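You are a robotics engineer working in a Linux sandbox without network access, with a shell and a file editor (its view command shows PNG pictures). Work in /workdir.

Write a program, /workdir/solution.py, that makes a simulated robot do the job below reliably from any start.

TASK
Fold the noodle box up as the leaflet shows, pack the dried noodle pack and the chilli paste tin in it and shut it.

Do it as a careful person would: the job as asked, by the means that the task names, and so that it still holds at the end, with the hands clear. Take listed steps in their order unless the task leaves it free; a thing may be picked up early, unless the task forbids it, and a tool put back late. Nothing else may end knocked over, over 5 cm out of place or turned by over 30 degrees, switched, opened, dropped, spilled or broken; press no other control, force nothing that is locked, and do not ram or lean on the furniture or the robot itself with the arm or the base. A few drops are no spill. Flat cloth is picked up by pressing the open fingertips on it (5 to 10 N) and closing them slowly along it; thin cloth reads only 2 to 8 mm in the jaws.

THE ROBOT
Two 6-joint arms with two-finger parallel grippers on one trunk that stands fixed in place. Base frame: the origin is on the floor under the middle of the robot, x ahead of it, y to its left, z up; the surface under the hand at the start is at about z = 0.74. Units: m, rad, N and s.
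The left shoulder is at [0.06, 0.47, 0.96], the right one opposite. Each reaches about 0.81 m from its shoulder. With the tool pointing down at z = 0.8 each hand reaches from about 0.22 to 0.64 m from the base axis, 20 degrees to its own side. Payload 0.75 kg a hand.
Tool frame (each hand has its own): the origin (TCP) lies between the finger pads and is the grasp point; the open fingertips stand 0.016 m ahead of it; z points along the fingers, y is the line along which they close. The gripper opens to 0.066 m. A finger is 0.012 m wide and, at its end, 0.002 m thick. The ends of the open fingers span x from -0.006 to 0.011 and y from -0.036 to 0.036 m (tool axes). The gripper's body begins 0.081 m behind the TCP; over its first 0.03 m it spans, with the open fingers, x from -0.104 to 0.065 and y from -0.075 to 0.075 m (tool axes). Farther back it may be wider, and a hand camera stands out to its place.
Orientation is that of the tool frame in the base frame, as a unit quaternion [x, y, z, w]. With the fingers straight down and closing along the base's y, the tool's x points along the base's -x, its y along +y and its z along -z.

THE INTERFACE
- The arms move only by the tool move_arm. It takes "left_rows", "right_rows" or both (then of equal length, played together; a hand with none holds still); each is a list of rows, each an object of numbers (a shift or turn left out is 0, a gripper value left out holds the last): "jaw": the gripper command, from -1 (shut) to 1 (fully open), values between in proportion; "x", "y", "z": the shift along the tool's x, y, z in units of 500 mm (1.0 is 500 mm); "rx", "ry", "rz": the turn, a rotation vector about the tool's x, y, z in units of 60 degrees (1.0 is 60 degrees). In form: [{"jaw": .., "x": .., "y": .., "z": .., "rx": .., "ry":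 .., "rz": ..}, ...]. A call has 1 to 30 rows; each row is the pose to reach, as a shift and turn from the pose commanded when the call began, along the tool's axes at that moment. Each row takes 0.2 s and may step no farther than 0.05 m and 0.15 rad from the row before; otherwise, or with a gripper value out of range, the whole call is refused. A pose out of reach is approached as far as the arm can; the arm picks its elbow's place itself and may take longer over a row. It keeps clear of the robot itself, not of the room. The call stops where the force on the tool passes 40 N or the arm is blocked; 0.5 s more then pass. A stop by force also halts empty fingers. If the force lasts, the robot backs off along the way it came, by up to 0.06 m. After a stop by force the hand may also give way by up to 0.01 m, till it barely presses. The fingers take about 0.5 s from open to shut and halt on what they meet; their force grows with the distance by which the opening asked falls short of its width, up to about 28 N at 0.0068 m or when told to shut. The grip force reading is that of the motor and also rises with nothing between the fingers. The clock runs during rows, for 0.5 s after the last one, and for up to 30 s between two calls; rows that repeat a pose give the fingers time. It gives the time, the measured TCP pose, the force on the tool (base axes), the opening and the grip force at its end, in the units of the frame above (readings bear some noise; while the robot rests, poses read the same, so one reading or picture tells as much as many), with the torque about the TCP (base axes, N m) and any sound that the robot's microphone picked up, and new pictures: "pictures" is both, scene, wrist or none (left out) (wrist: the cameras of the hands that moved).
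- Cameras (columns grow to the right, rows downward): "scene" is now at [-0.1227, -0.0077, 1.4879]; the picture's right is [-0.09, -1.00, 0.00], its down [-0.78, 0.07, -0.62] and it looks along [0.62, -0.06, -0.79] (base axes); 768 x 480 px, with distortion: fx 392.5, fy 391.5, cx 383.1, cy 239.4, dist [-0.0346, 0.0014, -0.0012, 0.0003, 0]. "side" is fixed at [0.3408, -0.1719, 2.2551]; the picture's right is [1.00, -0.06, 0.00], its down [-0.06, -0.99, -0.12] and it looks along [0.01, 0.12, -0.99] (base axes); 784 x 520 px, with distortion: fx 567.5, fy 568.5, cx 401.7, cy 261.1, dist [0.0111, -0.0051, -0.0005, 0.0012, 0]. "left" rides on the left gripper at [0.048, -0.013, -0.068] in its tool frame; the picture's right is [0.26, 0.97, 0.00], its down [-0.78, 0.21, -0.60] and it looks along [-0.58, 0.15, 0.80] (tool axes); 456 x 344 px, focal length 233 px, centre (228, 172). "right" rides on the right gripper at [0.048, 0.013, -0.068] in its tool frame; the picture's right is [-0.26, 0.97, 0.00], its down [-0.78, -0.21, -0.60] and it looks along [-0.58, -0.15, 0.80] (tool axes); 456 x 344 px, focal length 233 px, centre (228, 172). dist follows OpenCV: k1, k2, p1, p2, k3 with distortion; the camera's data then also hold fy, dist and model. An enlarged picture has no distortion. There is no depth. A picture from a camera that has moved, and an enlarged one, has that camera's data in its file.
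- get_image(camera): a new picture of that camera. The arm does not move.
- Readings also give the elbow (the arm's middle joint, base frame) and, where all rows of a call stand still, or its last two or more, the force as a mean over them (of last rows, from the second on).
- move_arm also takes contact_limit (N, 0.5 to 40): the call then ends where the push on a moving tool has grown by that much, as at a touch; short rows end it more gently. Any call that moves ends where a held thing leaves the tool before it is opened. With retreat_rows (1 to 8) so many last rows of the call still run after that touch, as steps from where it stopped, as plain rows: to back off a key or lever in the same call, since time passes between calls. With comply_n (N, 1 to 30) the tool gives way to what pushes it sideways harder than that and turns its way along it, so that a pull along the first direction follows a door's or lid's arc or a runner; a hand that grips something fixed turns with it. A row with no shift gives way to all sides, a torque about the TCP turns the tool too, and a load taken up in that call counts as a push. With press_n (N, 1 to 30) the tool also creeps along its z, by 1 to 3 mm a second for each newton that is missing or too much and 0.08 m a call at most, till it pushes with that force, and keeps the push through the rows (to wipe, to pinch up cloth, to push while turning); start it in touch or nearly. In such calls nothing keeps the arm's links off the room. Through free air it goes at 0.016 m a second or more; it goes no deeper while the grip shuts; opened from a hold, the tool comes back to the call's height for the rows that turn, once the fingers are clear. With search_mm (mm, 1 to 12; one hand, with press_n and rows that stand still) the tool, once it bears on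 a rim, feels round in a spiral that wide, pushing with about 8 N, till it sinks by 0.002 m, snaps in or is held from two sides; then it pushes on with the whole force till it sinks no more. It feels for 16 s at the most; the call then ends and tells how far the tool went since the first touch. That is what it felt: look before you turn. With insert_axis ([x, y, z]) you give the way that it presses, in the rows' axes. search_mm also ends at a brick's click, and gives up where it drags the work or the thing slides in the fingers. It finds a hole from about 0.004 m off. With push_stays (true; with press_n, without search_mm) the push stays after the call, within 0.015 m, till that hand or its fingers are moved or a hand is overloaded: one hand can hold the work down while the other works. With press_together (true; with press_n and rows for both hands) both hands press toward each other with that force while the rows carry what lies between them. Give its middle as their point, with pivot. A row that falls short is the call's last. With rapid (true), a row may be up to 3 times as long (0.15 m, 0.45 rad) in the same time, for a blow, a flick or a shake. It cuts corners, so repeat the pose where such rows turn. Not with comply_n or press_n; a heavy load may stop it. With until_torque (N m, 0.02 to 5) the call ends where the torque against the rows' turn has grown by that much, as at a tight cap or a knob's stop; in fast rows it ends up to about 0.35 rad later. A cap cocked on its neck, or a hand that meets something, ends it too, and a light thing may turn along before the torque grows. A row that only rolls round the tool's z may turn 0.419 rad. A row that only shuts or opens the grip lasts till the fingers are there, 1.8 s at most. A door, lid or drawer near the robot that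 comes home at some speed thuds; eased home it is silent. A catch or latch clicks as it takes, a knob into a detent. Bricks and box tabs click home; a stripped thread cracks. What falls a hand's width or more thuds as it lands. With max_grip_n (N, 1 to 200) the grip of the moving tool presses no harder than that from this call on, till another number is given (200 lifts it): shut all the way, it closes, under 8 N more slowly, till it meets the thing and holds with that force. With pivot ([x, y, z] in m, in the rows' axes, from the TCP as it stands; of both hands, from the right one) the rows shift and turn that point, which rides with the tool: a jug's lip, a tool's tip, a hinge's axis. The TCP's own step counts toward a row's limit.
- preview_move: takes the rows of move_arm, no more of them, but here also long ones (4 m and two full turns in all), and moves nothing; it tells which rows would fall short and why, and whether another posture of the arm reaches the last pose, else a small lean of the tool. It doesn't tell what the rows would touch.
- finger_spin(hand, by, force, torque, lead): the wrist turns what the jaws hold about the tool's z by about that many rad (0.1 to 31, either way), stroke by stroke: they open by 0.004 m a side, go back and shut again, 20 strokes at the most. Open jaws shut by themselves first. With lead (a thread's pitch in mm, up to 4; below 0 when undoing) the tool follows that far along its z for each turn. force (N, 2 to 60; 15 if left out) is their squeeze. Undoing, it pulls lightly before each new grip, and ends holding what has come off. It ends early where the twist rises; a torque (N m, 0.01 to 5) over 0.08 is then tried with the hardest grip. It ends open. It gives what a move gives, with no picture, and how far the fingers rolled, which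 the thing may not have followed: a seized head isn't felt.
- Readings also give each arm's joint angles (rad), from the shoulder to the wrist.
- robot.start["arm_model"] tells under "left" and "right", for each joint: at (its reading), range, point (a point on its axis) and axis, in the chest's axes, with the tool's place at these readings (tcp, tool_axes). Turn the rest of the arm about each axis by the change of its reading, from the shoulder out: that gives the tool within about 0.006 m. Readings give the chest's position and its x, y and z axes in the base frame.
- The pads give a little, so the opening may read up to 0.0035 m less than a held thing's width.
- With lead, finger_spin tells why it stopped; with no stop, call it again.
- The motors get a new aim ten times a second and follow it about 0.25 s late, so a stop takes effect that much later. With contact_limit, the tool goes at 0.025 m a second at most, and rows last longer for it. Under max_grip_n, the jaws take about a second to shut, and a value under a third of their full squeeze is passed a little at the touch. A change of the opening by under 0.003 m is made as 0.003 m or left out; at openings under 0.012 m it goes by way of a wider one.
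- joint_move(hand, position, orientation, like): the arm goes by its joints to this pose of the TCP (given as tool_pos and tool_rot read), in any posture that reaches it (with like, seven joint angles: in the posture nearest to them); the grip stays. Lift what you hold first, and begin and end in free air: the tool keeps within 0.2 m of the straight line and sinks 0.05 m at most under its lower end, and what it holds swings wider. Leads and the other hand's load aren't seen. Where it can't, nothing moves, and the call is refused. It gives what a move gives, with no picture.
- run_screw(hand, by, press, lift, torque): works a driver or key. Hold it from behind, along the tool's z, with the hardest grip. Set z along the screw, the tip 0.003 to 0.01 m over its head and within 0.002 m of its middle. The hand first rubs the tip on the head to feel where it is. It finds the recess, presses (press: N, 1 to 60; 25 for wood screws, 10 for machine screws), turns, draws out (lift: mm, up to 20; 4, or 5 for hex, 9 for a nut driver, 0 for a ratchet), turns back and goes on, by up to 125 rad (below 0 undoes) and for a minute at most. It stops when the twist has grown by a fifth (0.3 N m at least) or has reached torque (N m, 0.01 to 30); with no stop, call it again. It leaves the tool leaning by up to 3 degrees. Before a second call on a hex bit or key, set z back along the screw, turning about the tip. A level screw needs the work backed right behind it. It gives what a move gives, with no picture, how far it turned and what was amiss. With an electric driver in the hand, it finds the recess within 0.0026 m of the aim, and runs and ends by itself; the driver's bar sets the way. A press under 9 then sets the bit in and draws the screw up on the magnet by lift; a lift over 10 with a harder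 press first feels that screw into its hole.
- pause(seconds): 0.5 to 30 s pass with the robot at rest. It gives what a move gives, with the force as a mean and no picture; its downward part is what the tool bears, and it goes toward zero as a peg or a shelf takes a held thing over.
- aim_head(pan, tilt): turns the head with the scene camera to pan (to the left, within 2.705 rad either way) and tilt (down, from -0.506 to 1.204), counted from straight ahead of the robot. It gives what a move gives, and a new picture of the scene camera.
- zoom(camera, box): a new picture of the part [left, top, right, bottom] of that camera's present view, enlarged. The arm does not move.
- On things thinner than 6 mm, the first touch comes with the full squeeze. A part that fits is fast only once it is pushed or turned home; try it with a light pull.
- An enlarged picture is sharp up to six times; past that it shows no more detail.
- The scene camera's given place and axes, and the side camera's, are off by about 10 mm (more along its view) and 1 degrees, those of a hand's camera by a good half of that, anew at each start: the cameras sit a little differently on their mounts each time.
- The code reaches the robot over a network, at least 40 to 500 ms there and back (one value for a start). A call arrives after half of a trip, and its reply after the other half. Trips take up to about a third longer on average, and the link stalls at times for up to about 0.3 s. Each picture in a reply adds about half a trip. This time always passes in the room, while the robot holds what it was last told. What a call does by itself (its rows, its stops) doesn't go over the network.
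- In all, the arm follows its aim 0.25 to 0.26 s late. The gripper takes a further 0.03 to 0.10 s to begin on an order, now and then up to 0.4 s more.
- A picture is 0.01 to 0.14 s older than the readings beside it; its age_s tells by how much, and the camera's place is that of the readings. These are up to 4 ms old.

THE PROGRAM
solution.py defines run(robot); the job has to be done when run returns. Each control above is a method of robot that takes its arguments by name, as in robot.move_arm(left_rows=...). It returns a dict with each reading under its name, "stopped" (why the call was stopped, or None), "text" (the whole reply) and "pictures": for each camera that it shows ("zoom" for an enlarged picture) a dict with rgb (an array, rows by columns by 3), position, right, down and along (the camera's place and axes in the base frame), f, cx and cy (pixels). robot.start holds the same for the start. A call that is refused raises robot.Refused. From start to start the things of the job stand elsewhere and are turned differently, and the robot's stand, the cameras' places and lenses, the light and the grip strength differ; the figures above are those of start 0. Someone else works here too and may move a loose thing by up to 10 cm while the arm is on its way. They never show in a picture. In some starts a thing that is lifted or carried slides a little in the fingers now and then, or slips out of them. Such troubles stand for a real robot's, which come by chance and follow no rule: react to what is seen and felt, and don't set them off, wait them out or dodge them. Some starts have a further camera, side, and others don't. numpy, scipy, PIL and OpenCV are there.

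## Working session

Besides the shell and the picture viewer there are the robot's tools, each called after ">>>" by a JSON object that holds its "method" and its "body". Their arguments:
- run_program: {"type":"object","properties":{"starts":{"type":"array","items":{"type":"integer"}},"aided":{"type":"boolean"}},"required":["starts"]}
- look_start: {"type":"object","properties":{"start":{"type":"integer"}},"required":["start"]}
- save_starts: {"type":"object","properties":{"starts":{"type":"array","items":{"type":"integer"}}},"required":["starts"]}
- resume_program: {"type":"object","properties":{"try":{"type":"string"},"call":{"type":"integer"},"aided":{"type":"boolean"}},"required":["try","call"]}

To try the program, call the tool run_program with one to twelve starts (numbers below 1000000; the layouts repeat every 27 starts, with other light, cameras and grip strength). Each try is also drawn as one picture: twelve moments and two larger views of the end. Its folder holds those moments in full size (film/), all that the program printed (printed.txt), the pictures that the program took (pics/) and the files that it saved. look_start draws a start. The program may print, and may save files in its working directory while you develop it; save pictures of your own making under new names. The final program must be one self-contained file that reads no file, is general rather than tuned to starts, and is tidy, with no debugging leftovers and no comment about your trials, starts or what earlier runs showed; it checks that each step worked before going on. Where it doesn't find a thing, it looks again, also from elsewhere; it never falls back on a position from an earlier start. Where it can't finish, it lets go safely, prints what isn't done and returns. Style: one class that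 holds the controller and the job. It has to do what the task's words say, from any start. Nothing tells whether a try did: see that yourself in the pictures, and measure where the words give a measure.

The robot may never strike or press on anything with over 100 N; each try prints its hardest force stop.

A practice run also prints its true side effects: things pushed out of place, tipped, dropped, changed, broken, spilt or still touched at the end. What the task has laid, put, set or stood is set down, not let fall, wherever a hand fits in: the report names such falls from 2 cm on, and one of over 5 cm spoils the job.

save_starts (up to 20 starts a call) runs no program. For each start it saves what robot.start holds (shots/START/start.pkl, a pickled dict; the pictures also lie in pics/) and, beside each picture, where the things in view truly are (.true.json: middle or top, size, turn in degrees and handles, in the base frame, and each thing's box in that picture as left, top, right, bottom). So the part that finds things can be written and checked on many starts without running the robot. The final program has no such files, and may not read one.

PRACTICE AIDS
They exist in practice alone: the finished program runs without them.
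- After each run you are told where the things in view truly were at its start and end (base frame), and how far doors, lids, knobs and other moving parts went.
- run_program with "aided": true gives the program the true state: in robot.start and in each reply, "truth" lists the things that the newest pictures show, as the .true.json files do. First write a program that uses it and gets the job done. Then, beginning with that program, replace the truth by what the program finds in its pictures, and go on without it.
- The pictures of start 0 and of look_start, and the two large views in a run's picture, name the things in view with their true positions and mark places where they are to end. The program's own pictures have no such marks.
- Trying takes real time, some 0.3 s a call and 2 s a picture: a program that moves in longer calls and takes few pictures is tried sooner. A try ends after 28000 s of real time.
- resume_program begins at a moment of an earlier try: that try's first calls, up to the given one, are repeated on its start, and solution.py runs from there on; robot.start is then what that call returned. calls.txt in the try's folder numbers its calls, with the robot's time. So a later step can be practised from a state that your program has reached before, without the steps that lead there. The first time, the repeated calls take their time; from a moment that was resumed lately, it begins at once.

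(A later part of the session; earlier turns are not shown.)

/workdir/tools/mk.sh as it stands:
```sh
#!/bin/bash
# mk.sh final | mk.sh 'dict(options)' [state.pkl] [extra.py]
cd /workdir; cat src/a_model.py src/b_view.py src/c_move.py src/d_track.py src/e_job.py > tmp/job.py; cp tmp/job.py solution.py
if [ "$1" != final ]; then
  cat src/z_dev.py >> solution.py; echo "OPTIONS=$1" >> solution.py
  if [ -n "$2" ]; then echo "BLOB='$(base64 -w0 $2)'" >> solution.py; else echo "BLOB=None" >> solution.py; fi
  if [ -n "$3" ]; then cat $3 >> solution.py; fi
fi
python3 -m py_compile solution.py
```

```bash
cd /workdir && cat src/c_move.py
```

```text
class NoodleBoxJob:
    """The controller and the job. A step that goes wrong raises RuntimeError and is tried again."""

    def __init__(self, robot):
        self.robot = robot
        self.reading = robot.start
        self.arm_error = {h: np.zeros(len(ARM_SPREAD)) for h in HANDS}
        self.head_error = np.zeros(6)
        self.scene = self.gaze = self.found_at = None
        self.gains = {camera: np.ones(3) for camera in (None, *HANDS)}
        self.poor_attitudes = []
        self.aim, self.sent, self.slack, self.push = {}, {}, {}, {}
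        self.jaw = {h: 1.0 for h in HANDS}
        for hand in HANDS:
            self.take_over(hand)
        self.box = np.zeros(3)
        self.folds = {name: 0.0 for name in PANELS if name != 'floor'}
        self.mirror = 1
        self.front_hand, self.back_hand = HANDS
        self.clicks = 0

    # ------------------------------------------------------------ moving
    def read_pose(self, hand):
        axes = Rotation.from_quat(self.reading[hand + '_tool_rot']).as_matrix()
        return np.array(self.reading[hand + '_tool_pos']) + axes @ TIP, axes

    def joints(self, hand):
        return inverse(hand, *self.read_pose(hand))[0]

    def pose(self, hand):
        """Where the fingertips truly are."""
        return true_pose(hand, self.joints(hand), self.arm_error[hand])

    def opening(self, hand):
        return self.reading[hand + '_grip_width'] / MM

    def slacken(self, hand):
        """Aims at where the hand is, so that its joints rest in their friction and press on nothing."""
        self.aim[hand], self.slack[hand], self.push[hand] = self.pose(hand), np.zeros(6), np.zeros(3)

    def take_over(self, hand):
        """Starts from where the hand is; at rest the robot holds it there against its weight."""
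        self.slacken(hand)
        self.sent[hand] = self.command_for(hand, *self.aim[hand], np.zeros(3))

    def call(self, control, **arguments):
        try:
            reply = getattr(self.robot, control)(**arguments)
        except self.robot.Refused as refusal:
            for hand in HANDS:
                self.take_over(hand)
            raise RuntimeError(f'the robot refused {control}: {refusal}') from refusal
        if 'left_tool_pos' in reply:
            self.reading = reply
        self.clicks += sum(line.count('click') for line in re.findall(r'heard:.*', reply['text']))
        return reply

    def command_for(self, hand, tip, axes, push, ease=1.0):
        """The pose to command so that the soft, rubbing arm comes to this pose and pushes with this force.

        With ease below 1 a joint takes up only that share of its dead band in one row."""
        q = inverse(hand, tip, axes)[0]
        jacobian = forward(hand, q)[2]
        moved = 10 * (q - inverse(hand, *self.aim[hand])[0]) + 2 * jacobian.T @ (push - self.push[hand]) / STIFFNESS
        moved = np.clip(moved, -2 * ease * FRICTION, 2 * ease * FRICTION)
        self.slack[hand] = np.clip(self.slack[hand] + moved, -FRICTION, FRICTION)
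        self.aim[hand], self.push[hand] = (tip, axes), push
        lead = self.slack[hand] + SAG * jacobian[2] + jacobian.T @ push / STIFFNESS
        return forward(hand, joints_for(hand, tip, axes, self.arm_error[hand]) + lead)[:2]

    def steps_along(self, hand, way, step=0.03, turn=0.11):
        """Splits waypoints (dicts of at, axes, gap, push, rows, ease) into steps of one row each."""
        (tip, axes), push, steps = self.aim[hand], self.push[hand], []
        for point in way:
            to_tip, to_axes = np.array(point.get('at', tip), float), point.get('axes', axes)
            to_push = np.array(point.get('push', push), float)
            roll = inverse(hand, to_tip, to_axes)[0][5] - inverse(hand, tip, axes)[0][5]
            roll *= -SIDE[hand] * (abs(roll) > 1.5)          # a long roll goes the way that the wrist allows
            swing = to_vector(axes.T @ to_axes @ rot_z(-roll))
            count = int(np.ceil(max(np.linalg.norm(to_tip - tip) / step, np.linalg.norm(swing + roll * UP) / turn,
                                    point.get('rows', 1)) - 1e-6))
            for s in np.arange(1, count + 1) / count:
                steps.append((point.get('gap'), tip + (to_tip - tip) * s, axes @ from_vector(swing * s) @ rot_z(roll * s),
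                              push + (to_push - push) * s, point.get('ease', 1.0)))
            tip, axes, push = to_tip, to_axes, to_push
        return steps

    def move(self, ways, carrying=False, **options):
        """Plays waypoints for one or both hands.

        Card that shifts between the fingers may end a call as a lost load would; the move then goes on."""
        steps = {h: self.steps_along(h, way) for h, way in ways.items()}
        goals = []
        for i in range(max(len(own) for own in steps.values())):
            goals.append({})
            for hand, own in steps.items():
                gap, *pose = own[min(i, len(own) - 1)]
                self.jaw[hand] = self.jaw[hand] if gap is None else min(2 * gap / OPEN - 1, 1.0)
                goals[-1][hand] = (*self.command_for(hand, *pose), self.jaw[hand])
        for _ in range(5):
            why, goals = self.play(goals, options)
            if not why:
                return
            if carrying or 'left the tool' not in why:
                break
            idle = {h: (*self.sent[h], self.jaw[h]) for h in HANDS if h not in goals[0]}
            goals = [{**idle, **goal} for goal in [goals[0]] + goals]
            for hand in HANDS:
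                q = self.joints(hand)
                self.sent[hand] = forward(hand, q + SAG * forward(hand, q)[2][2])[:2]
        pushes = {h: self.push[h] for h in HANDS if h not in ways}
        for hand in HANDS:
            self.take_over(hand)
        self.push.update(pushes)              # a hand that held the work down takes its push up again
        raise RuntimeError('a move was stopped: ' + str(self.reading['stopped']))

    def play(self, goals, options):
        """Sends commanded poses as rows that keep to the step limits; returns why it stopped, and the poses left."""
        poses, last = [], self.sent
        for goal in goals:
            swing = {h: to_vector(last[h][1].T @ goal[h][1]) for h in goal}
            parts = int(np.ceil(max(max(np.linalg.norm(goal[h][0] - last[h][0]) / 0.046,
                                        np.linalg.norm(swing[h]) / 0.145, 1) for h in goal)))
            poses += [{h: (last[h][0] + (goal[h][0] - last[h][0]) * s, last[h][1] @ from_vector(swing[h] * s), goal[h][2])
                       for h in goal} for s in np.arange(1, parts + 1) / parts]
            last = goal
        for first in range(0, len(poses), 30):
            rows = {h + '_rows': self.rows_for(h, [pose[h] for pose in poses[first:first + 30]]) for h in poses[0]}
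            reply = self.call('move_arm', **rows, **options)
            if reply['stopped']:
                row = re.search(r'stopped in row (\d+)', reply['text'])
                return reply['text'], poses[min(first + (int(row[1]) - 1 if row else 29), len(poses) - 1):]
        return None, []

    def rows_for(self, hand, poses):
        start, start_axes = self.sent[hand]
        rows = []
        for tip, axes, jaw in poses:
            shift = start_axes.T @ ((tip - axes @ TIP) - (start - start_axes @ TIP)) / 0.5
            turn = to_vector(start_axes.T @ axes) / (60 * DEG)
            rows.append(dict(zip(('x', 'y', 'z', 'rx', 'ry', 'rz', 'jaw'), map(float, (*shift, *turn, jaw)))))
        self.sent[hand] = poses[-1][:2]
        return rows

    def jump(self, hand, tip, axes):
        """Goes to a pose in free air by the joints, which also fixes the arm's posture and commanded pose."""
        tip, axes = self.sent[hand] = self.command_for(hand, tip, axes, np.zeros(3))
        like = np.insert(inverse(hand, tip, axes)[0], 2, 0.0)
        self.call('joint_move', hand=hand, position=(tip - axes @ TIP).tolist(),
                  orientation=Rotation.from_matrix(axes).as_quat().tolist(), like=like.tolist())

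    @staticmethod
    def rest_pose(hand):
        return np.array([0.33, 0.42 * SIDE[hand], 1.0]), attitude(0, 0, -10 * SIDE[hand])

    def rise(self, hand, height):
        """A waypoint straight above the hand's aim, at least height mm over the table."""
        tip = self.aim[hand][0]
        return dict(at=[tip[0], tip[1], max(tip[2], TABLE_Z + height * MM)], push=[0, 0, 0])

    def rest(self, *hands):
        """Takes hands that are clear of the card out of the head camera's way."""
        ways = {h: [dict(zip(('at', 'axes'), self.rest_pose(h)), push=[0, 0, 0])] for h in hands
                if np.linalg.norm(self.aim[h][0] - self.rest_pose(h)[0]) > 0.02}
        if ways:
            self.move(ways)

    def let_up(self, *hands):
        """Eases fingertips off what they press on and lifts them."""
        self.move({h: [dict(at=self.pose(h)[0], push=[0, 0, -1], rows=3),
                       dict(at=self.pose(h)[0] + 0.01 * UP, push=[0, 0, 0], rows=2),
                       dict(at=self.pose(h)[0] + 0.1 * UP)] for h in hands})

    def withdraw(self):
        """Lets go of whatever the hands hold and takes them away; the one that holds the work down leaves last."""
        first, last = sorted(HANDS, key=lambda h: np.linalg.norm(self.push[h]))
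        self.move({last: [dict(rows=3)]})
        for hand in (first, last):
            tip, axes = self.pose(hand)
            if np.linalg.norm(tip - self.rest_pose(hand)[0]) > 0.03:
                back = tip - 0.04 * axes[:, 2]
                self.move({hand: [dict(at=tip, axes=axes, push=[0, 0, 0], gap=self.opening(hand) + 10, rows=4),
                                  dict(at=back, rows=4)]}, max_grip_n=200)
                self.move({hand: [dict(gap=OPEN, rows=2), self.rise(hand, 130)]})
                self.jump(hand, *self.rest_pose(hand))

    @staticmethod
    def within_reach(hand, tip, axes, reach=0.572):
        """An attitude leant outward as far as need be for the arm to reach this point without straightening."""
        across = unit(np.cross(tip - shoulder(hand), UP))
        for lean in np.arange(0, 40) * DEG:
            if inverse(hand, tip, rot(across, lean) @ axes)[1] < reach:
                break
        return rot(across, lean) @ axes

    @staticmethod
    def strain(hand, tip, axes):
        """How awkward a pose is for the arm: infinite where it is out of range or meets the robot's stand."""
        q, stretch = inverse(hand, tip, axes)
        body = tip + HAND_BODY @ axes.T
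        if (stretch > 0.578 or not 0.2 < q[4] < 2.1 or abs(q[5]) > 2.9
                or np.any((body[:, 0] < STAND[0]) & (body[:, 2] < STAND[1]))
                or np.linalg.norm((body - shoulder(hand))[:, :2], axis=1).min() < 0.1):
            return np.inf
        return 0.1 * q[5] ** 2 + 0.3 * q[3] ** 2 + 2 * max(0.6 - q[4], 0) + 50 * max(stretch - 0.565, 0)

    # ------------------------------------------------------------ the box's frame
    def frame(self, box=None):
        """The box's axes; its x is mirrored where need be, so that it points toward the robot."""
        return rot_z((self.box if box is None else box)[2]) * [self.mirror, 1, 1]

    def at(self, x, y, z=0.0, box=None):
        """A point given in mm in the box's frame (z from the table), in the base frame."""
        box = self.box if box is None else box
        return on_table(box) + self.frame(box) @ np.array([x, y, z]) * MM

    def local(self, point):
        return (point - self.at(0, 0)) @ self.frame() / MM

    def tool(self, spin, toward_x=0.0, toward_y=0.0):
        """A tool attitude in the box's frame: pointing down, leant toward x and y, its -x facing spin (degrees)."""
        roll, pitch = rot_y(-toward_x * DEG), rot_x(toward_y * DEG)
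        lean = pitch @ roll if abs(np.sin(spin * DEG)) < 0.7 else roll @ pitch
        return self.frame() @ lean @ attitude(0, 0, spin) * [1, self.mirror, 1]

    def finger_offset(self, axes, gap, toward):
        """From the middle of the fingertips to the lowest pad corner of the finger that lies toward (x, y)."""
        side = np.sign(axes[:, 1] @ self.frame() @ [*toward, 0])
        return axes @ [np.clip(-axes[2, 0] * 10, -1, 1) * 5.5, side * gap / 2, 0] * MM

    def finger(self, point, axes, gap=OPEN, toward=(0, 0), push=(0, 0, 0), **more):
        """A waypoint for one finger at a point of the box's frame, the jaws gap mm apart."""
        return dict(at=self.at(*point) - self.finger_offset(axes, gap, toward), axes=axes, gap=gap,
                    push=self.frame() @ push, **more)

    def finger_place(self, hand, gap=OPEN, toward=(0, 0)):
        tip, axes = self.pose(hand)
        return self.local(tip + self.finger_offset(axes, gap, toward))

    # ------------------------------------------------------------ the cameras
    def head_view(self, picture):
        view = make_view(picture, self.gains[None])
        view.told = view.origin, view.axes
        view.origin, view.axes = self.camera_place(view)
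        return view

    def look_round(self):
        self.scene = self.head_view(self.call('get_image', camera='scene')['pictures']['scene'])
        return self.scene

    def turn_head(self, pan, tilt):
        self.scene = self.head_view(self.call('aim_head', pan=pan, tilt=tilt)['pictures']['scene'])
        return self.scene

    def look_at(self, points, margin):
        """An enlarged picture by the head's camera of these points and a margin (m) round them."""
        size = np.array(self.scene.image.shape[1::-1])
        pixels = project(self.scene, np.atleast_2d(points))
        spare = margin / np.linalg.norm(np.mean(np.atleast_2d(points), 0) - self.scene.origin) * self.scene.focal[0]
        half = np.clip(((np.ptp(pixels, axis=0) / 2 + spare) / size).max(), 1 / 12, 1 / 2) * size
        middle = np.clip((pixels.min(0) + pixels.max(0)) / 2, half, size - half)
        box = [int(v) for v in (*(middle - half), *(middle + half))]
        return self.head_view(self.call('zoom', camera='scene', box=box)['pictures']['zoom'])

    def hand_view(self, hand):
        view = make_view(self.call('get_image', camera=hand)['pictures'][hand], self.gains[hand])
        tip, axes = self.read_pose(hand)
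        view.hand, view.joints = hand, self.joints(hand)
        view.told = axes.T @ (view.origin - tip), axes.T @ view.axes
        view.origin, view.axes = self.camera_place(view)
        return view

    def balance(self, view):
        """Takes the colour cast and the brightness of the view's camera out of its further pictures."""
        self.gains[view.hand] *= GREY / table_colour(view)

    def camera_place(self, view):
        """Where the camera of a view truly was."""
        if not view.hand:
            return shifted(*view.told, self.head_error)
        tip, axes = true_pose(view.hand, view.joints, self.arm_error[view.hand])
        origin, own_axes = shifted(*view.told, self.arm_error[view.hand][6:12])
        return tip + axes @ origin, axes @ own_axes

    # ------------------------------------------------------------ calibrating on the flat blank
    def over_blank(self, origin, axes):
        """A pose in the frame of the flat blank."""
        return (origin - self.at(0, 0)) @ rot_z(self.box[2]), rot_z(-self.box[2]) @ axes

    def fit_calibration(self, views, rough):
        """Fits the blank's place and the errors of arms and cameras to the views; returns those that agree with it."""
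        sights, start = [], self.box
        for view in views:
            place = self.over_blank(*self.camera_place(view))
            sight = sight_flat(view, turn_onto_flat(view, place), 16) if rough else sight_flat(view, place, 6)
            sights += [(view, *sight)] if sight else []

        def misses(scaled):
            self.box, self.head_error = start + scaled[:3] * [0.03, 0.03, 0.1], scaled[3:9] * HEAD_SPREAD
            self.arm_error = dict(zip(HANDS, scaled[9:].reshape(2, -1) * ARM_SPREAD))
            out = [scaled]
            for view, (seen_origin, seen_axes), weight in sights:
                origin, axes = self.over_blank(*self.camera_place(view))
                miss = weight @ np.r_[origin - seen_origin, to_vector(axes @ seen_axes.T)]
                out.append(miss / (1 + miss @ miss / 30) ** 0.3)
            return np.concatenate(out)

        best = least_squares(misses, np.zeros(9 + 2 * len(ARM_SPREAD)), max_nfev=15).x
        sizes = np.linalg.norm(misses(best)[len(best):].reshape(-1, 6), axis=1)
        return [view for (view, *_), size in zip(sights, sizes) if size < 5]

    def viewpoints(self, view, count):
        """Poses over the blank that differ much in every joint, from which the view's hand camera sees much of it."""
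        hand, random, found = view.hand, np.random.default_rng(0), []
        outline = FLAT_POINTS[::4] @ rot_z(self.box[2]).T + self.at(0, 0)
        for _ in range(4000):
            tip = random.uniform([0.28, -0.05, 0.11], [0.5, 0.3, 0.2]) * [1, SIDE[hand], 1] + [0, self.box[1], TABLE_Z]
            axes = attitude(*random.uniform([0, 0, 0], [360, 45, 360]))
            x, y = project(view, outline, (tip + axes @ view.told[0], axes @ view.told[1])).T / view.centre[:, None] - 1
            seen = np.mean((abs(x) < 0.95) & (abs(y) < 0.95) & ((y < -0.35) | (abs(x) < 0.3)))
            q, body = inverse(hand, tip, axes)[0], tip + HAND_BODY @ axes.T
            if seen > 0.35 and self.strain(hand, tip, axes) < 2 and q[4] > 0.35 and body[:, 0].max() < 0.57:
                found.append((q, tip, axes))
        if len(found) < count:
            raise RuntimeError('the blank lies out of reach')
        joints = np.array([q for q, _, _ in found])
        joints, chosen = joints / joints.std(0), [0]
        while len(chosen) < count:
            chosen.append(np.linalg.norm(joints[:, None] - joints[chosen], axis=2).min(1).argmax())
        return [found[i][1:] for i in sorted(chosen, key=lambda i: joints[i, 5])]

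    def find_blank(self):
        """Looks for the flat blank, straight ahead first, then to either side."""
        for self.gaze in ((0, 0.95), (0.4, 0.9), (-0.4, 0.9), (0, 0.7)):
            self.turn_head(*self.gaze)
            if self.search_box(180) > 0.45:
                self.balance(self.scene)
                return
        raise RuntimeError('the flat blank is nowhere to be seen')

    def calibrate(self):
        """Finds the blank, and from its edges in all three cameras where the hands and cameras truly are."""
        for hand in HANDS:
            self.jump(hand, *self.rest_pose(hand))
        self.find_blank()
        outline = np.array([self.at(*corner) for corner in OUTLINE])
        views = [self.look_at(outline, 0.03)]
        for hand in HANDS:
            first = self.hand_view(hand)
            self.balance(first)
            for pose in self.viewpoints(first, 12):
                self.jump(hand, *pose)
                self.call('pause', seconds=0.5)
                views.append(self.hand_view(hand))
            self.jump(hand, *self.rest_pose(hand))
        views.append(self.look_at(outline, 0.03))
        self.fit_calibration(views, rough=True)
        agreed = [view.hand for view in self.fit_calibration(views, rough=False)]
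        if agreed.count(None) < 2 or min(agreed.count(h) for h in HANDS) < 9:
            raise RuntimeError('the views of the blank do not agree')
        for hand in HANDS:
            self.aim[hand] = self.pose(hand)
        self.look_round()
        self.mirror = 1 if np.cos(self.box[2]) < 0 else -1
        self.front_hand, self.back_hand = HANDS[::self.mirror]
        self.found_at = self.box[0]
```

```bash
cd /workdir && cat src/d_track.py src/z_dev.py; cat runs/079_start206/printed.txt; ls runs/079_start206
```

```text
    # ------------------------------------------------------------ following the box
    def panel_poses(self, box=None):
        return {name: (self.frame(box) @ turn, self.at(*shift, box)) for name, (turn, shift) in panel_frames(self.folds).items()}

    def card_corners(self):
        return np.vstack([corners_of(name, *pose) for name, pose in self.panel_poses().items()])

    def search_box(self, turned):
        """Looks for the box as it is folded now, anywhere and turned by up to so many degrees; returns the match."""
        eye, shapes = self.scene.origin, {}
        for yaw in self.box[2] + np.arange(-turned, turned, 4) * DEG:
            rays = [corners_of(name, *pose) - eye for name, pose in self.panel_poses([*self.box[:2], yaw]).items()]
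            shapes[wrap(yaw)] = [(eye + ray * (TABLE_Z - eye[2]) / ray[:, 2:])[:, :2] - self.box[:2] for ray in rays]
        self.box, match = search_card(self.scene, shapes)
        return match

    def fit_rims(self, view, names, reach):
        """Fits the box's place and the named creases to rims within reach pixels; returns the share of rims met."""
        def nudge(step):
            self.box = self.box + step[:3] * [MM, MM, 0.01]
            self.folds.update({name: self.folds[name] + turn for name, turn in zip(names, step[3:])})
            return project(view, edge_points(self.panel_poses()))

        units = np.eye(3 + len(names))
        for radius in np.maximum(reach * np.array([1, 0.6, 0.3, 0]), 4):
            edges = card_edges(view, self.panel_poses())
            found, good = find_rims(view, edges.pixels, edges.normal, radius)
            good &= edges.rim
            if good.sum() < 25:
                return 0.0
            slopes = np.array([((nudge(step) - nudge(-step)) * edges.normal).sum(1) for step in units]).T[good]
            misses = ((found - edges.pixels) * edges.normal).sum(1)[good]
            best = least_squares(lambda step: np.r_[slopes @ step - misses, 0.3 * step], 0 * units[0], loss='cauchy',
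                                 f_scale=radius / 4).x
            nudge(best)
        return np.sum(np.abs(slopes @ best - misses) < 1 + edges.scale) / edges.rim.sum()

    def fit_fold(self, view, name, expected):
        """Turns a crease of the model to the angle at which the card's edges show best."""
        def score(angle):
            self.folds[name] = angle
            return edge_evidence(view, card_edges(view, self.panel_poses())).sum() - min(abs(angle - expected) / 20, 2)

        least = 60 if name == 'lid' and self.folds['back'] > 80 else -3       # only a lowered lid keeps the back upright
        best = max([self.folds[name], *np.arange(least, 110 if 'ear' in name else 97, 1.5)], key=score)
        self.folds[name] = max(best + np.arange(-1, 1.1, 0.5), key=score)

    def measure(self, view, expected):
        """Fits the model to a view; returns the share of its rims that are there.

        The front wall's creases hang together, so each shape that it comes to rest in is tried as well."""
        box, folds, fits = self.box, self.folds, []
        for guess in [expected] + [shape for shape in FRONT_SHAPES if shape != expected and 'front' in expected]:
            self.box, self.folds = box, {**folds, **guess}
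            self.fit_rims(view, guess, 28)
            for name, angle in guess.items():
                self.fit_fold(view, name, angle)
            fits.append((self.fit_rims(view, guess, 7), self.box, self.folds))
            if fits[0][0] > 0.93:
                break
        share, self.box, self.folds = max(fits, key=lambda fit: fit[0])
        return share

    def observe(self, expected=None):
        """Measures the box's place, and the angles of the creases for which an expected angle is given."""
        before = self.box, dict(self.folds)
        if not expected:
            expected = {name: self.folds[name] for name in ('back', 'lid') if 5 < self.folds['back'] < 80}
        for _ in range(3):
            self.folds.update(expected)
            if self.measure(self.look_at(self.card_corners(), 0.04), expected) > 0.6:
                return
            self.box, self.folds = before[0], {**before[1], **expected}
            self.look_round()
            self.search_box(48)
        self.box, self.folds = before
        raise RuntimeError('the box does not look as it should')

    def check_unmoved(self):
        before = self.box
        self.observe()
        if not self.lies_at(before):
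            raise RuntimeError('the box has been moved')

    def lies_at(self, place):
        return np.linalg.norm((self.box - place)[:2]) < 0.012 and abs(wrap(self.box[2] - place[2])) < 5 * DEG


# ================================================================ development only
import pickle, sys, copy, base64, time
np.set_printoptions(precision=4,suppress=True,linewidth=170)
NAMES={'side-':'left side','side+':'right side','front ear-':'left front ear','front ear+':'right front ear','back ear-':'left back ear','back ear+':'right back ear','front':'front wall','top':'wall top','inner':'inner wall','back':'back wall','lid':'lid','tongue':'lid tongue'}
SHORT={'side-':'S-','side+':'S+','front ear-':'F-','front ear+':'F+','back ear-':'B-','back ear+':'B+','front':'FW','top':'WT','inner':'IW','back':'BW','lid':'LID','tongue':'TG'}
class Dev(NoodleBoxJob):
    use_truth=True; first=0; last=99; once=False
    def __init__(s,robot):
        s.truth={}; s.n=0; s.T=np.zeros(3); s.records=[]; s.zooms=0; s.old={}; s.logf=open('log.txt','a')
        for t in robot.start.get('truth') or []: s.truth[t['name']]=t
        super().__init__(robot)
    def log(s,*a,loud=False):
        print(*a,file=s.logf,flush=True)
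        if loud: print(*a)
    def call(s,control,**a):
        r=super().call(control,**a); s.n+=1; s.zooms+=control=='zoom'
        for t in r.get('truth') or []: s.truth[t['name']]=t
        for l in r.get('text','').split('\n'):
            if l and control in('move_arm','joint_move','pause') and not l.startswith(('clock','left_','right_','chest','head pan','stops so','left joints allow','right joints allow')) and 'times; it has' not in l: s.log('   TXT',s.n,l[:200])
        return r
    def true_box(s):
        t=s.truth; b=t['noodle box']; c=np.array(b['centre'][:2]); yaw=b['yaw']*DEG
        if 'noodle box left side' in t and 'noodle box right side' in t:
            d=np.array(t['noodle box right side']['pivot'])-t['noodle box left side']['pivot']; y2=np.arctan2(d[1],d[0])
            if abs(wrap(y2-yaw))<0.8*DEG: yaw+=np.clip(wrap(y2-yaw),-.5*DEG,.5*DEG)
        return np.array([*c,yaw])
    def mapped(s,t): return np.array([*(rot_z(s.T[2])[:2,:2]@t[:2]+s.T[:2]),t[2]+s.T[2]])
    def now(s,n):
        if s.mirror<0: n=n.translate(str.maketrans('+-','-+'))
        return s.truth.get('noodle box '+NAMES[n],{}).get('now',0)
    def angles(s):
        o=[]
        for k,v in SHORT.items():
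            a=s.now(k)
            if abs(a-s.old.get(k,0))>1.2: o.append(f"{v}={a:.{int(abs(a)<5)}f}"); s.old[k]=a
        return ' '.join(o)
    def calibrate(s):
        super().calibrate()
        s.log('cal mirror',s.mirror); [s.log((s.arm_error[h]*1000).round(0)) for h in HANDS]
        if s.truth:
            t=s.true_box(); a=wrap(s.box[2]-t[2]); s.T=np.array([*(s.box[:2]-rot_z(a)[:2,:2]@t[:2]),a]); s.log('cal vs truth',((s.box-t)[:2]*1000).round(1),round(a/DEG,2))
    def move(s,ways,**o):
        try: super().move(ways,**o)
        finally:
            f=getattr(s,"frame_up",sys._getframe(1)); t=f"[{s.n}] {f.f_code.co_name}:{f.f_lineno}"
            for h in ways:
                p=s.local(s.pose(h)[0]); e=p-s.local(s.aim[h][0])
                t+=f" {h[0]} {p[0]:.0f} {p[1]:.0f} {p[2]:.1f} e {e[0]:.0f} {e[1]:.0f} {e[2]:.0f} g{s.opening(h):.0f}"
            if s.truth and s.found_at:
                b=s.mapped(s.true_box()); d=s.local(np.array([*b[:2],TABLE_Z])); tl=s.truth['noodle box']['tilt']
                t+=f" |box {d[0]:.0f} {d[1]:.0f} {wrap(b[2]-s.box[2])/DEG:.1f}"+(f" tilt {tl}" if tl else '')+' '+s.angles()
            s.log(t,'F',*[f"{np.linalg.norm(s.reading[h+'_contact_force']):.0f}" for h in HANDS])
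    def measure(s,view,expected):
        s.quality=super().measure(view,expected); return s.quality
    def look_at(s,points,margin):
        s.last_view=super().look_at(points,margin); return s.last_view
    def observe(s,expected=None):
        before=s.box.copy(); prior=dict(s.folds); f=sys._getframe(1); t0=time.process_time()
        if s.use_truth:
            s.folds.update(expected or {}); s.look_at(s.card_corners(),0.04)
        else:
            try: super().observe(expected)
            except RuntimeError: s.log(f"[{s.n}] OBS FAILED {f.f_code.co_name}:{f.f_lineno}",s.quality,expected); raise
        t=f"[{s.n}] OBS {f.f_code.co_name}:{f.f_lineno} {time.process_time()-t0:.1f}s"
        if s.truth:
            b=s.mapped(s.true_box()); A={k:s.now(k) for k in NAMES}; v=copy.copy(s.last_view); v.image=v.warmth=v.light=v.hidden=None
            s.records.append(dict(zoom=s.zooms,n=s.n,view=v.__dict__,before=before,prior=prior,expected=expected,box=b,folds=A,mirror=s.mirror,white=None,gains=s.gains,tag=f.f_code.co_name,tilt=s.truth['noodle box']['tilt']))
            pickle.dump(s.records,open('records.pkl','wb'))
            if s.use_truth:
                s.box=b; s.folds.update({k:A[k] for k in expected or {}})
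            d=s.local(np.array([*b[:2],TABLE_Z])); t+=f" err {d[0]:.1f} {d[1]:.1f} {wrap(b[2]-s.box[2])/DEG:.1f} "+' '.join(f"{SHORT[k]}={s.folds[k]:.0f}({A[k]:.0f})" for k in expected or {})
        else: t+=' '+' '.join(f"{SHORT[k]}={s.folds[k]:.0f}" for k in expected or {})
        s.log(t,f"moved {np.linalg.norm((s.box-before)[:2])*1000:.0f}",'q%.2f'%getattr(s,'quality',0))
    def item_error(s,item,p):
        if p is None or item.name not in s.truth: return p
        t=s.truth[item.name]; q=s.mapped(np.array([*t['centre'][:2],t['yaw']*DEG]))
        return f"at {s.local(on_table(p))[:2].round(0)} err {((p-q)[:2]*1000).round(1)} {wrap(2*(p[2]-q[2]))/2/DEG*(item is PACK):.1f} z {t['centre'][2]} tilt {t['tilt']}"
    def find_item(s,item):
        p=super().find_item(item); s.log(f'[{s.n}] find',item.name,s.item_error(item,p)); return p
    def spot_near(s,view,item,place,lifted=0.0):
        p=super().spot_near(view,item,place,lifted); s.log(f'[{s.n}] close',item.name,s.item_error(item,p),'held %s'%((p-place)[:2]*1000).round(0) if lifted and p is not None else ''); return p
    def stages(s):
        def wrapped(i,name,f):
            def g():
                s.log(f'[{s.n}] STAGE {i} {name}'); s.save(i); f()
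                if s.truth and i in(7,): print(f'[{s.n}]',i,' '.join(f"{SHORT[k]}={s.now(k):.0f}" for k in {3:['side+','side-'],5:['side+','side-','front ear+','front ear-','back ear+','back ear-'],6:['front','top','inner'],7:['back','lid','tongue'],10:list(SHORT)}[i]))
            return g
        return [(n,wrapped(i,n,f),c) for i,(n,f,c) in enumerate(super().stages()) if s.first<=i<=s.last]
    def recover(s,c):
        s.log('RECOVER',sys.exc_info()[1]); super().recover(c)
        if s.once: raise KeyboardInterrupt
    def save(s,name):
        if s.scene is None: return
        d={k:v for k,v in s.__dict__.items() if k not in ('robot','reading','logf','records','last_view','zooms','first','last','use_truth','once','plan','frame_up','now_doing')}
        v=copy.copy(s.scene); v.image=np.zeros(v.image.shape[:2]+(0,)); v.warmth=v.light=v.hidden=None; d['scene']=v
        pickle.dump(d,open(f'state_{name}_{s.n}.pkl','wb'))
    def load(s,blob):
        d=pickle.loads(base64.b64decode(blob)); d['old']={}; s.__dict__.update(d)
def run(robot):
    s=Dev(robot)
    if BLOB: s.load(BLOB)
    s.__dict__.update(OPTIONS)
    with suppress(KeyboardInterrupt): s.run()
While standing the far side up: the box does not slide into place
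While standing the far side up: the box does not slide into place
While standing the far side up: the box does not slide into place
While standing the far side up: the box does not slide into place
Not done: standing the far side up, folding in the front ears, folding in the back ears, rolling the front wall over, raising the back wall and the lid, packing the noodles, packing the tin, shutting the lid
calls.txt
film
film.png
pics
printed.txt
solution.py
```

```bash
cd /workdir && tools/mk.sh 'dict(use_truth=False,last=3,once=True)' && grep -n -i "stop\|force" runs/079_start215/calls.txt | head; head -c 1500 runs/079_start215/calls.txt; cat runs/079_start215/printed.txt
```

```text
1 1.2 s joint_move
2 2.9 s joint_move
3 4.2 s aim_head
4 4.9 s zoom
5 5.2 s get_image
6 8.9 s joint_move
7 10.1 s pause
8 10.2 s get_image
9 12.8 s joint_move
10 14.0 s pause
11 14.1 s get_image
12 17.2 s joint_move
13 18.4 s pause
14 18.5 s get_image
15 20.2 s joint_move
16 21.4 s pause
17 21.5 s get_image
18 23.9 s joint_move
19 25.0 s pause
20 25.2 s get_image
21 27.4 s joint_move
22 28.6 s pause
23 28.8 s get_image
24 31.6 s joint_move
25 32.8 s pause
26 33.0 s get_image
27 35.3 s joint_move
28 36.4 s pause
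29 36.5 s get_image
30 38.9 s joint_move
31 40.1 s pause
32 40.2 s get_image
33 42.6 s joint_move
34 43.8 s pause
35 44.0 s get_image
36 46.3 s joint_move
37 47.5 s pause
38 47.6 s get_image
39 50.0 s joint_move
40 51.1 s pause
41 51.3 s get_image
42 54.3 s joint_move
43 54.5 s get_image
44 58.5 s joint_move
45 59.6 s pause
46 59.8 s get_image
47 61.6 s joint_move
48 62.8 s pause
49 62.9 s get_image
50 65.2 s joint_move
51 66.3 s pause
52 66.5 s get_image
53 68.5 s joint_move
54 69.7 s pause
55 70.0 s get_image
56 72.5 s joint_move
57 73.7 s pause
58 73.8 s get_image
59 76.9 s joint_move
60 78.0 s pause
61 78.2 s get_image
62 80.1 s joint_move
63 81.2 s pause
64 81.3 s get_image
65 83.6 s joint_move
66 84.8 s pause
67 84.9 s get_image
68 86.7 s joint_move
69 87.8 s pause
70 88.0 s get_image
71 90.0 s joint_move
72 91.1 s pause
73 91.2 s get_image
74 94.1 s joint_move
75 95.3 s pause
76 95.4 s get_image
77 98.1 s joint_move
78 99.3 s pause
79 99.4 s get_image
80 102.2 sWhile standing the near side up: a move was stopped: stopped in row 3 (right hand): the force on the tool passed its limit at 40 N (the readings are from after the stop); the commanded pose is now the measured one
The box is folded, packed and shut.
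```

>>> {"method": "run_program", "body": {"starts": [206,215], "aided": true}}

```text
start 206: the program ran to its end; ended at 374 s after 204 calls; force stops 0; side effects: none; picture: runs/080_start206/film.png
truly, at the start (base frame, m): noodle box middle [0.35, 0.146, 0.741], turned -164.0 degrees; dried noodle pack middle [0.437, 0.378, 0.749], turned -57.0 degrees; noodle box inside top [0.351, 0.143, 0.742], turned -164.0 degrees; chilli paste tin middle [0.345, -0.393, 0.748], turned -145.0 degrees; noodle box left front ear middle [0.442, 0.263, 0.741], turned to -0.0 degrees (shut 90.0, open 0.0); noodle box lid middle [0.402, -0.03, 0.741], turned to 0.0 degrees (shut 90.0, open 0.0); noodle box front wall middle [0.324, 0.235, 0.741], turned to -0.0 degrees (shut 90.0, open 0.0); noodle box wall top middle [0.314, 0.268, 0.741], turned to -0.0 degrees (shut 90.0, open 0.0); noodle box inner wall middle [0.304, 0.301, 0.741], turned to -0.0 degrees (shut 90.0, open 0.0); noodle box lid tongue middle [0.422, -0.098, 0.741], turned to 0.0 degrees (shut 90.0, open 0.0); noodle box back wall middle [0.376, 0.056, 0.741], turned to -0.0 degrees (shut 90.0, open 0.0); noodle box left side middle [0.467, 0.181, 0.741], turned to 0.0 degrees (shut 90.0, open 0.0); noodle box right back ear middle [0.247, 0.038, 0.741], turned to 0.0 degrees (shut 90.0, open 0.0); noodle box left back ear middle [0.495, 0.111, 0.741], turned to 0.0 degrees (shut 90.0, open 0.0); noodle box right side middle [0.233, 0.112, 0.741], turned to 0.0 degrees (shut 90.0, open 0.0); noodle box right front ear middle [0.209, 0.194, 0.741], turned to -0.0 degrees (shut 90.0, open 0.0)
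truly, at the end (base frame, m): noodle box middle [0.383, 0.074, 0.741], turned 163.0 degrees; dried noodle pack middle [0.421, 0.438, 0.749], turned -1.0 degrees; noodle box inside top [0.382, 0.071, 0.742], turned 163.0 degrees; chilli paste tin middle [0.345, -0.393, 0.748], turned -145.0 degrees; noodle box right front ear middle [0.318, 0.184, 0.772], turned to -1.1 degrees (shut 90.0, open 0.0); noodle box inner wall middle [0.43, 0.228, 0.742], turned to -0.0 degrees (shut 90.0, open 0.0); noodle box wall top middle [0.42, 0.195, 0.741], turned to 0.8 degrees (shut 90.0, open 0.0); noodle box lid tongue middle [0.308, -0.17, 0.741], turned to 0.5 degrees (shut 90.0, open 0.0); noodle box front wall middle [0.41, 0.162, 0.741], turned to -0.0 degrees (shut 90.0, open 0.0); noodle box right side middle [0.293, 0.101, 0.772], turned to 84.9 degrees (shut 90.0, open 0.0); noodle box lid middle [0.328, -0.102, 0.741], turned to 0.0 degrees (shut 90.0, open 0.0); noodle box left front ear middle [0.524, 0.12, 0.741], turned to 0.1 degrees (shut 90.0, open 0.0)
truly, parts that move: noodle box left front ear turns from 90 (shut) to 0 (open) degrees: -0 at the start, -0 to 0.1 on the way, 0.1 at the end; noodle box lid turns from 90 (shut) to 0 (open) degrees: 0 at the start, 0 to 0.1 on the way, 0 at the end; noodle box front wall turns from 90 (shut) to 0 (open) degrees: -0 at the start, -0.3 to -0 on the way, -0 at the end; noodle box wall top turns from 90 (shut) to 0 (open) degrees: -0 at the start, -0 to 1.2 on the way, 0.8 at the end; noodle box inner wall turns from 90 (shut) to 0 (open) degrees: -0 at the start, -0 to -0 on the way, -0 at the end; noodle box lid tongue turns from 90 (shut) to 0 (open) degrees: 0 at the start, 0 to 0.6 on the way, 0.5 at the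 end; noodle box back wall turns from 90 (shut) to 0 (open) degrees: -0 at the start, -0.1 to 0.1 on the way, -0 at the end; noodle box left side turns from 90 (shut) to 0 (open) degrees: 0 at the start, 0 to 0.3 on the way, 0.2 at the end
While standing the far side up: the box does not slide into place

start 215: the program ran to its end; ended at 335 s after 169 calls; force stops 0; side effects: none; picture: runs/080_start215/film.png
truly, at the start (base frame, m): noodle box middle [0.449, 0.093, 0.741], turned -3.0 degrees; dried noodle pack middle [0.44, 0.448, 0.749], turned 81.0 degrees; noodle box inside top [0.449, 0.096, 0.742], turned -3.0 degrees; chilli paste tin middle [0.441, -0.31, 0.748], turned -152.0 degrees; noodle box inner wall middle [0.44, -0.068, 0.741], turned to -0.0 degrees (shut 90.0, open 0.0); noodle box left front ear middle [0.323, 0.015, 0.741], turned to -0.0 degrees (shut 90.0, open 0.0); noodle box wall top middle [0.442, -0.034, 0.741], turned to -0.0 degrees (shut 90.0, open 0.0); noodle box lid middle [0.46, 0.277, 0.741], turned to 0.0 degrees (shut 90.0, open 0.0); noodle box front wall middle [0.444, 0.001, 0.741], turned to -0.0 degrees (shut 90.0, open 0.0); noodle box lid tongue middle [0.464, 0.348, 0.741], turned to 0.0 degrees (shut 90.0, open 0.0); noodle box left back ear middle [0.325, 0.176, 0.741], turned to 0.0 degrees (shut 90.0, open 0.0); noodle box back wall middle [0.455, 0.187, 0.741], turned to -0.0 degrees (shut 90.0, open 0.0); noodle box left side middle [0.327, 0.101, 0.741], turned to 0.0 degrees (shut 90.0, open 0.0); noodle box right front ear middle [0.566, 0.0, 0.741], turned to -0.0 degrees (shut 90.0, open 0.0); noodle box right back ear middle [0.582, 0.161, 0.741], turned to 0.0 degrees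 (shut 90.0, open 0.0); noodle box right side middle [0.571, 0.086, 0.741], turned to 0.0 degrees (shut 90.0, open 0.0)
truly, at the end (base frame, m): noodle box middle [0.427, -0.071, 0.741], turned 1.0 degrees; dried noodle pack middle [0.44, 0.448, 0.749], turned 81.0 degrees; noodle box inside top [0.427, -0.068, 0.742], turned 1.0 degrees; chilli paste tin middle [0.42, -0.439, 0.748], turned 178.0 degrees; noodle box inner wall middle [0.428, -0.232, 0.741], turned to 0.2 degrees (shut 90.0, open 0.0); noodle box left front ear middle [0.334, -0.158, 0.772], turned to -1.0 degrees (shut 90.0, open 0.0); noodle box wall top middle [0.428, -0.198, 0.741], turned to -0.3 degrees (shut 90.0, open 0.0); noodle box lid tongue middle [0.424, 0.184, 0.741], turned to 1.2 degrees (shut 90.0, open 0.0); noodle box front wall middle [0.427, -0.163, 0.741], turned to 0.0 degrees (shut 90.0, open 0.0); noodle box right front ear middle [0.52, -0.156, 0.772], turned to -1.2 degrees (shut 90.0, open 0.0); noodle box lid middle [0.425, 0.114, 0.741], turned to 0.1 degrees (shut 90.0, open 0.0); noodle box left side middle [0.334, -0.071, 0.772], turned to 86.8 degrees (shut 90.0, open 0.0)
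truly, parts that move: noodle box inner wall turns from 90 (shut) to 0 (open) degrees: -0 at the start, -0 to 0.3 on the way, 0.2 at the end; noodle box left front ear turns from 90 (shut) to 0 (open) degrees: -0 at the start, -10 to -0 on the way, -1 at the end; noodle box wall top turns from 90 (shut) to 0 (open) degrees: -0 at the start, -0.3 to 0.3 on the way, -0.3 at the end; noodle box lid turns from 90 (shut) to 0 (open) degrees: 0 at the start, 0 to 0.1 on the way, 0.1 at the end; noodle box front wall turns from 90 (shut) to 0 (open) degrees: -0 at the start, -0 to 0.1 on the way, 0 at the end; noodle box lid tongue turns from 90 (shut) to 0 (open) degrees: 0 at the start, 0 to 1.4 on the way, 1.2 at the end; noodle box left back ear turns from 90 (shut) to 0 (open) degrees: 0 at the start, 0 to 0.1 on the way, 0 at the end; noodle box back wall turns from 90 (shut) to 0 (open) degrees: -0 at the start, -0.6 to -0 on the way, -0 at the end
The box is folded, packed and shut.
```

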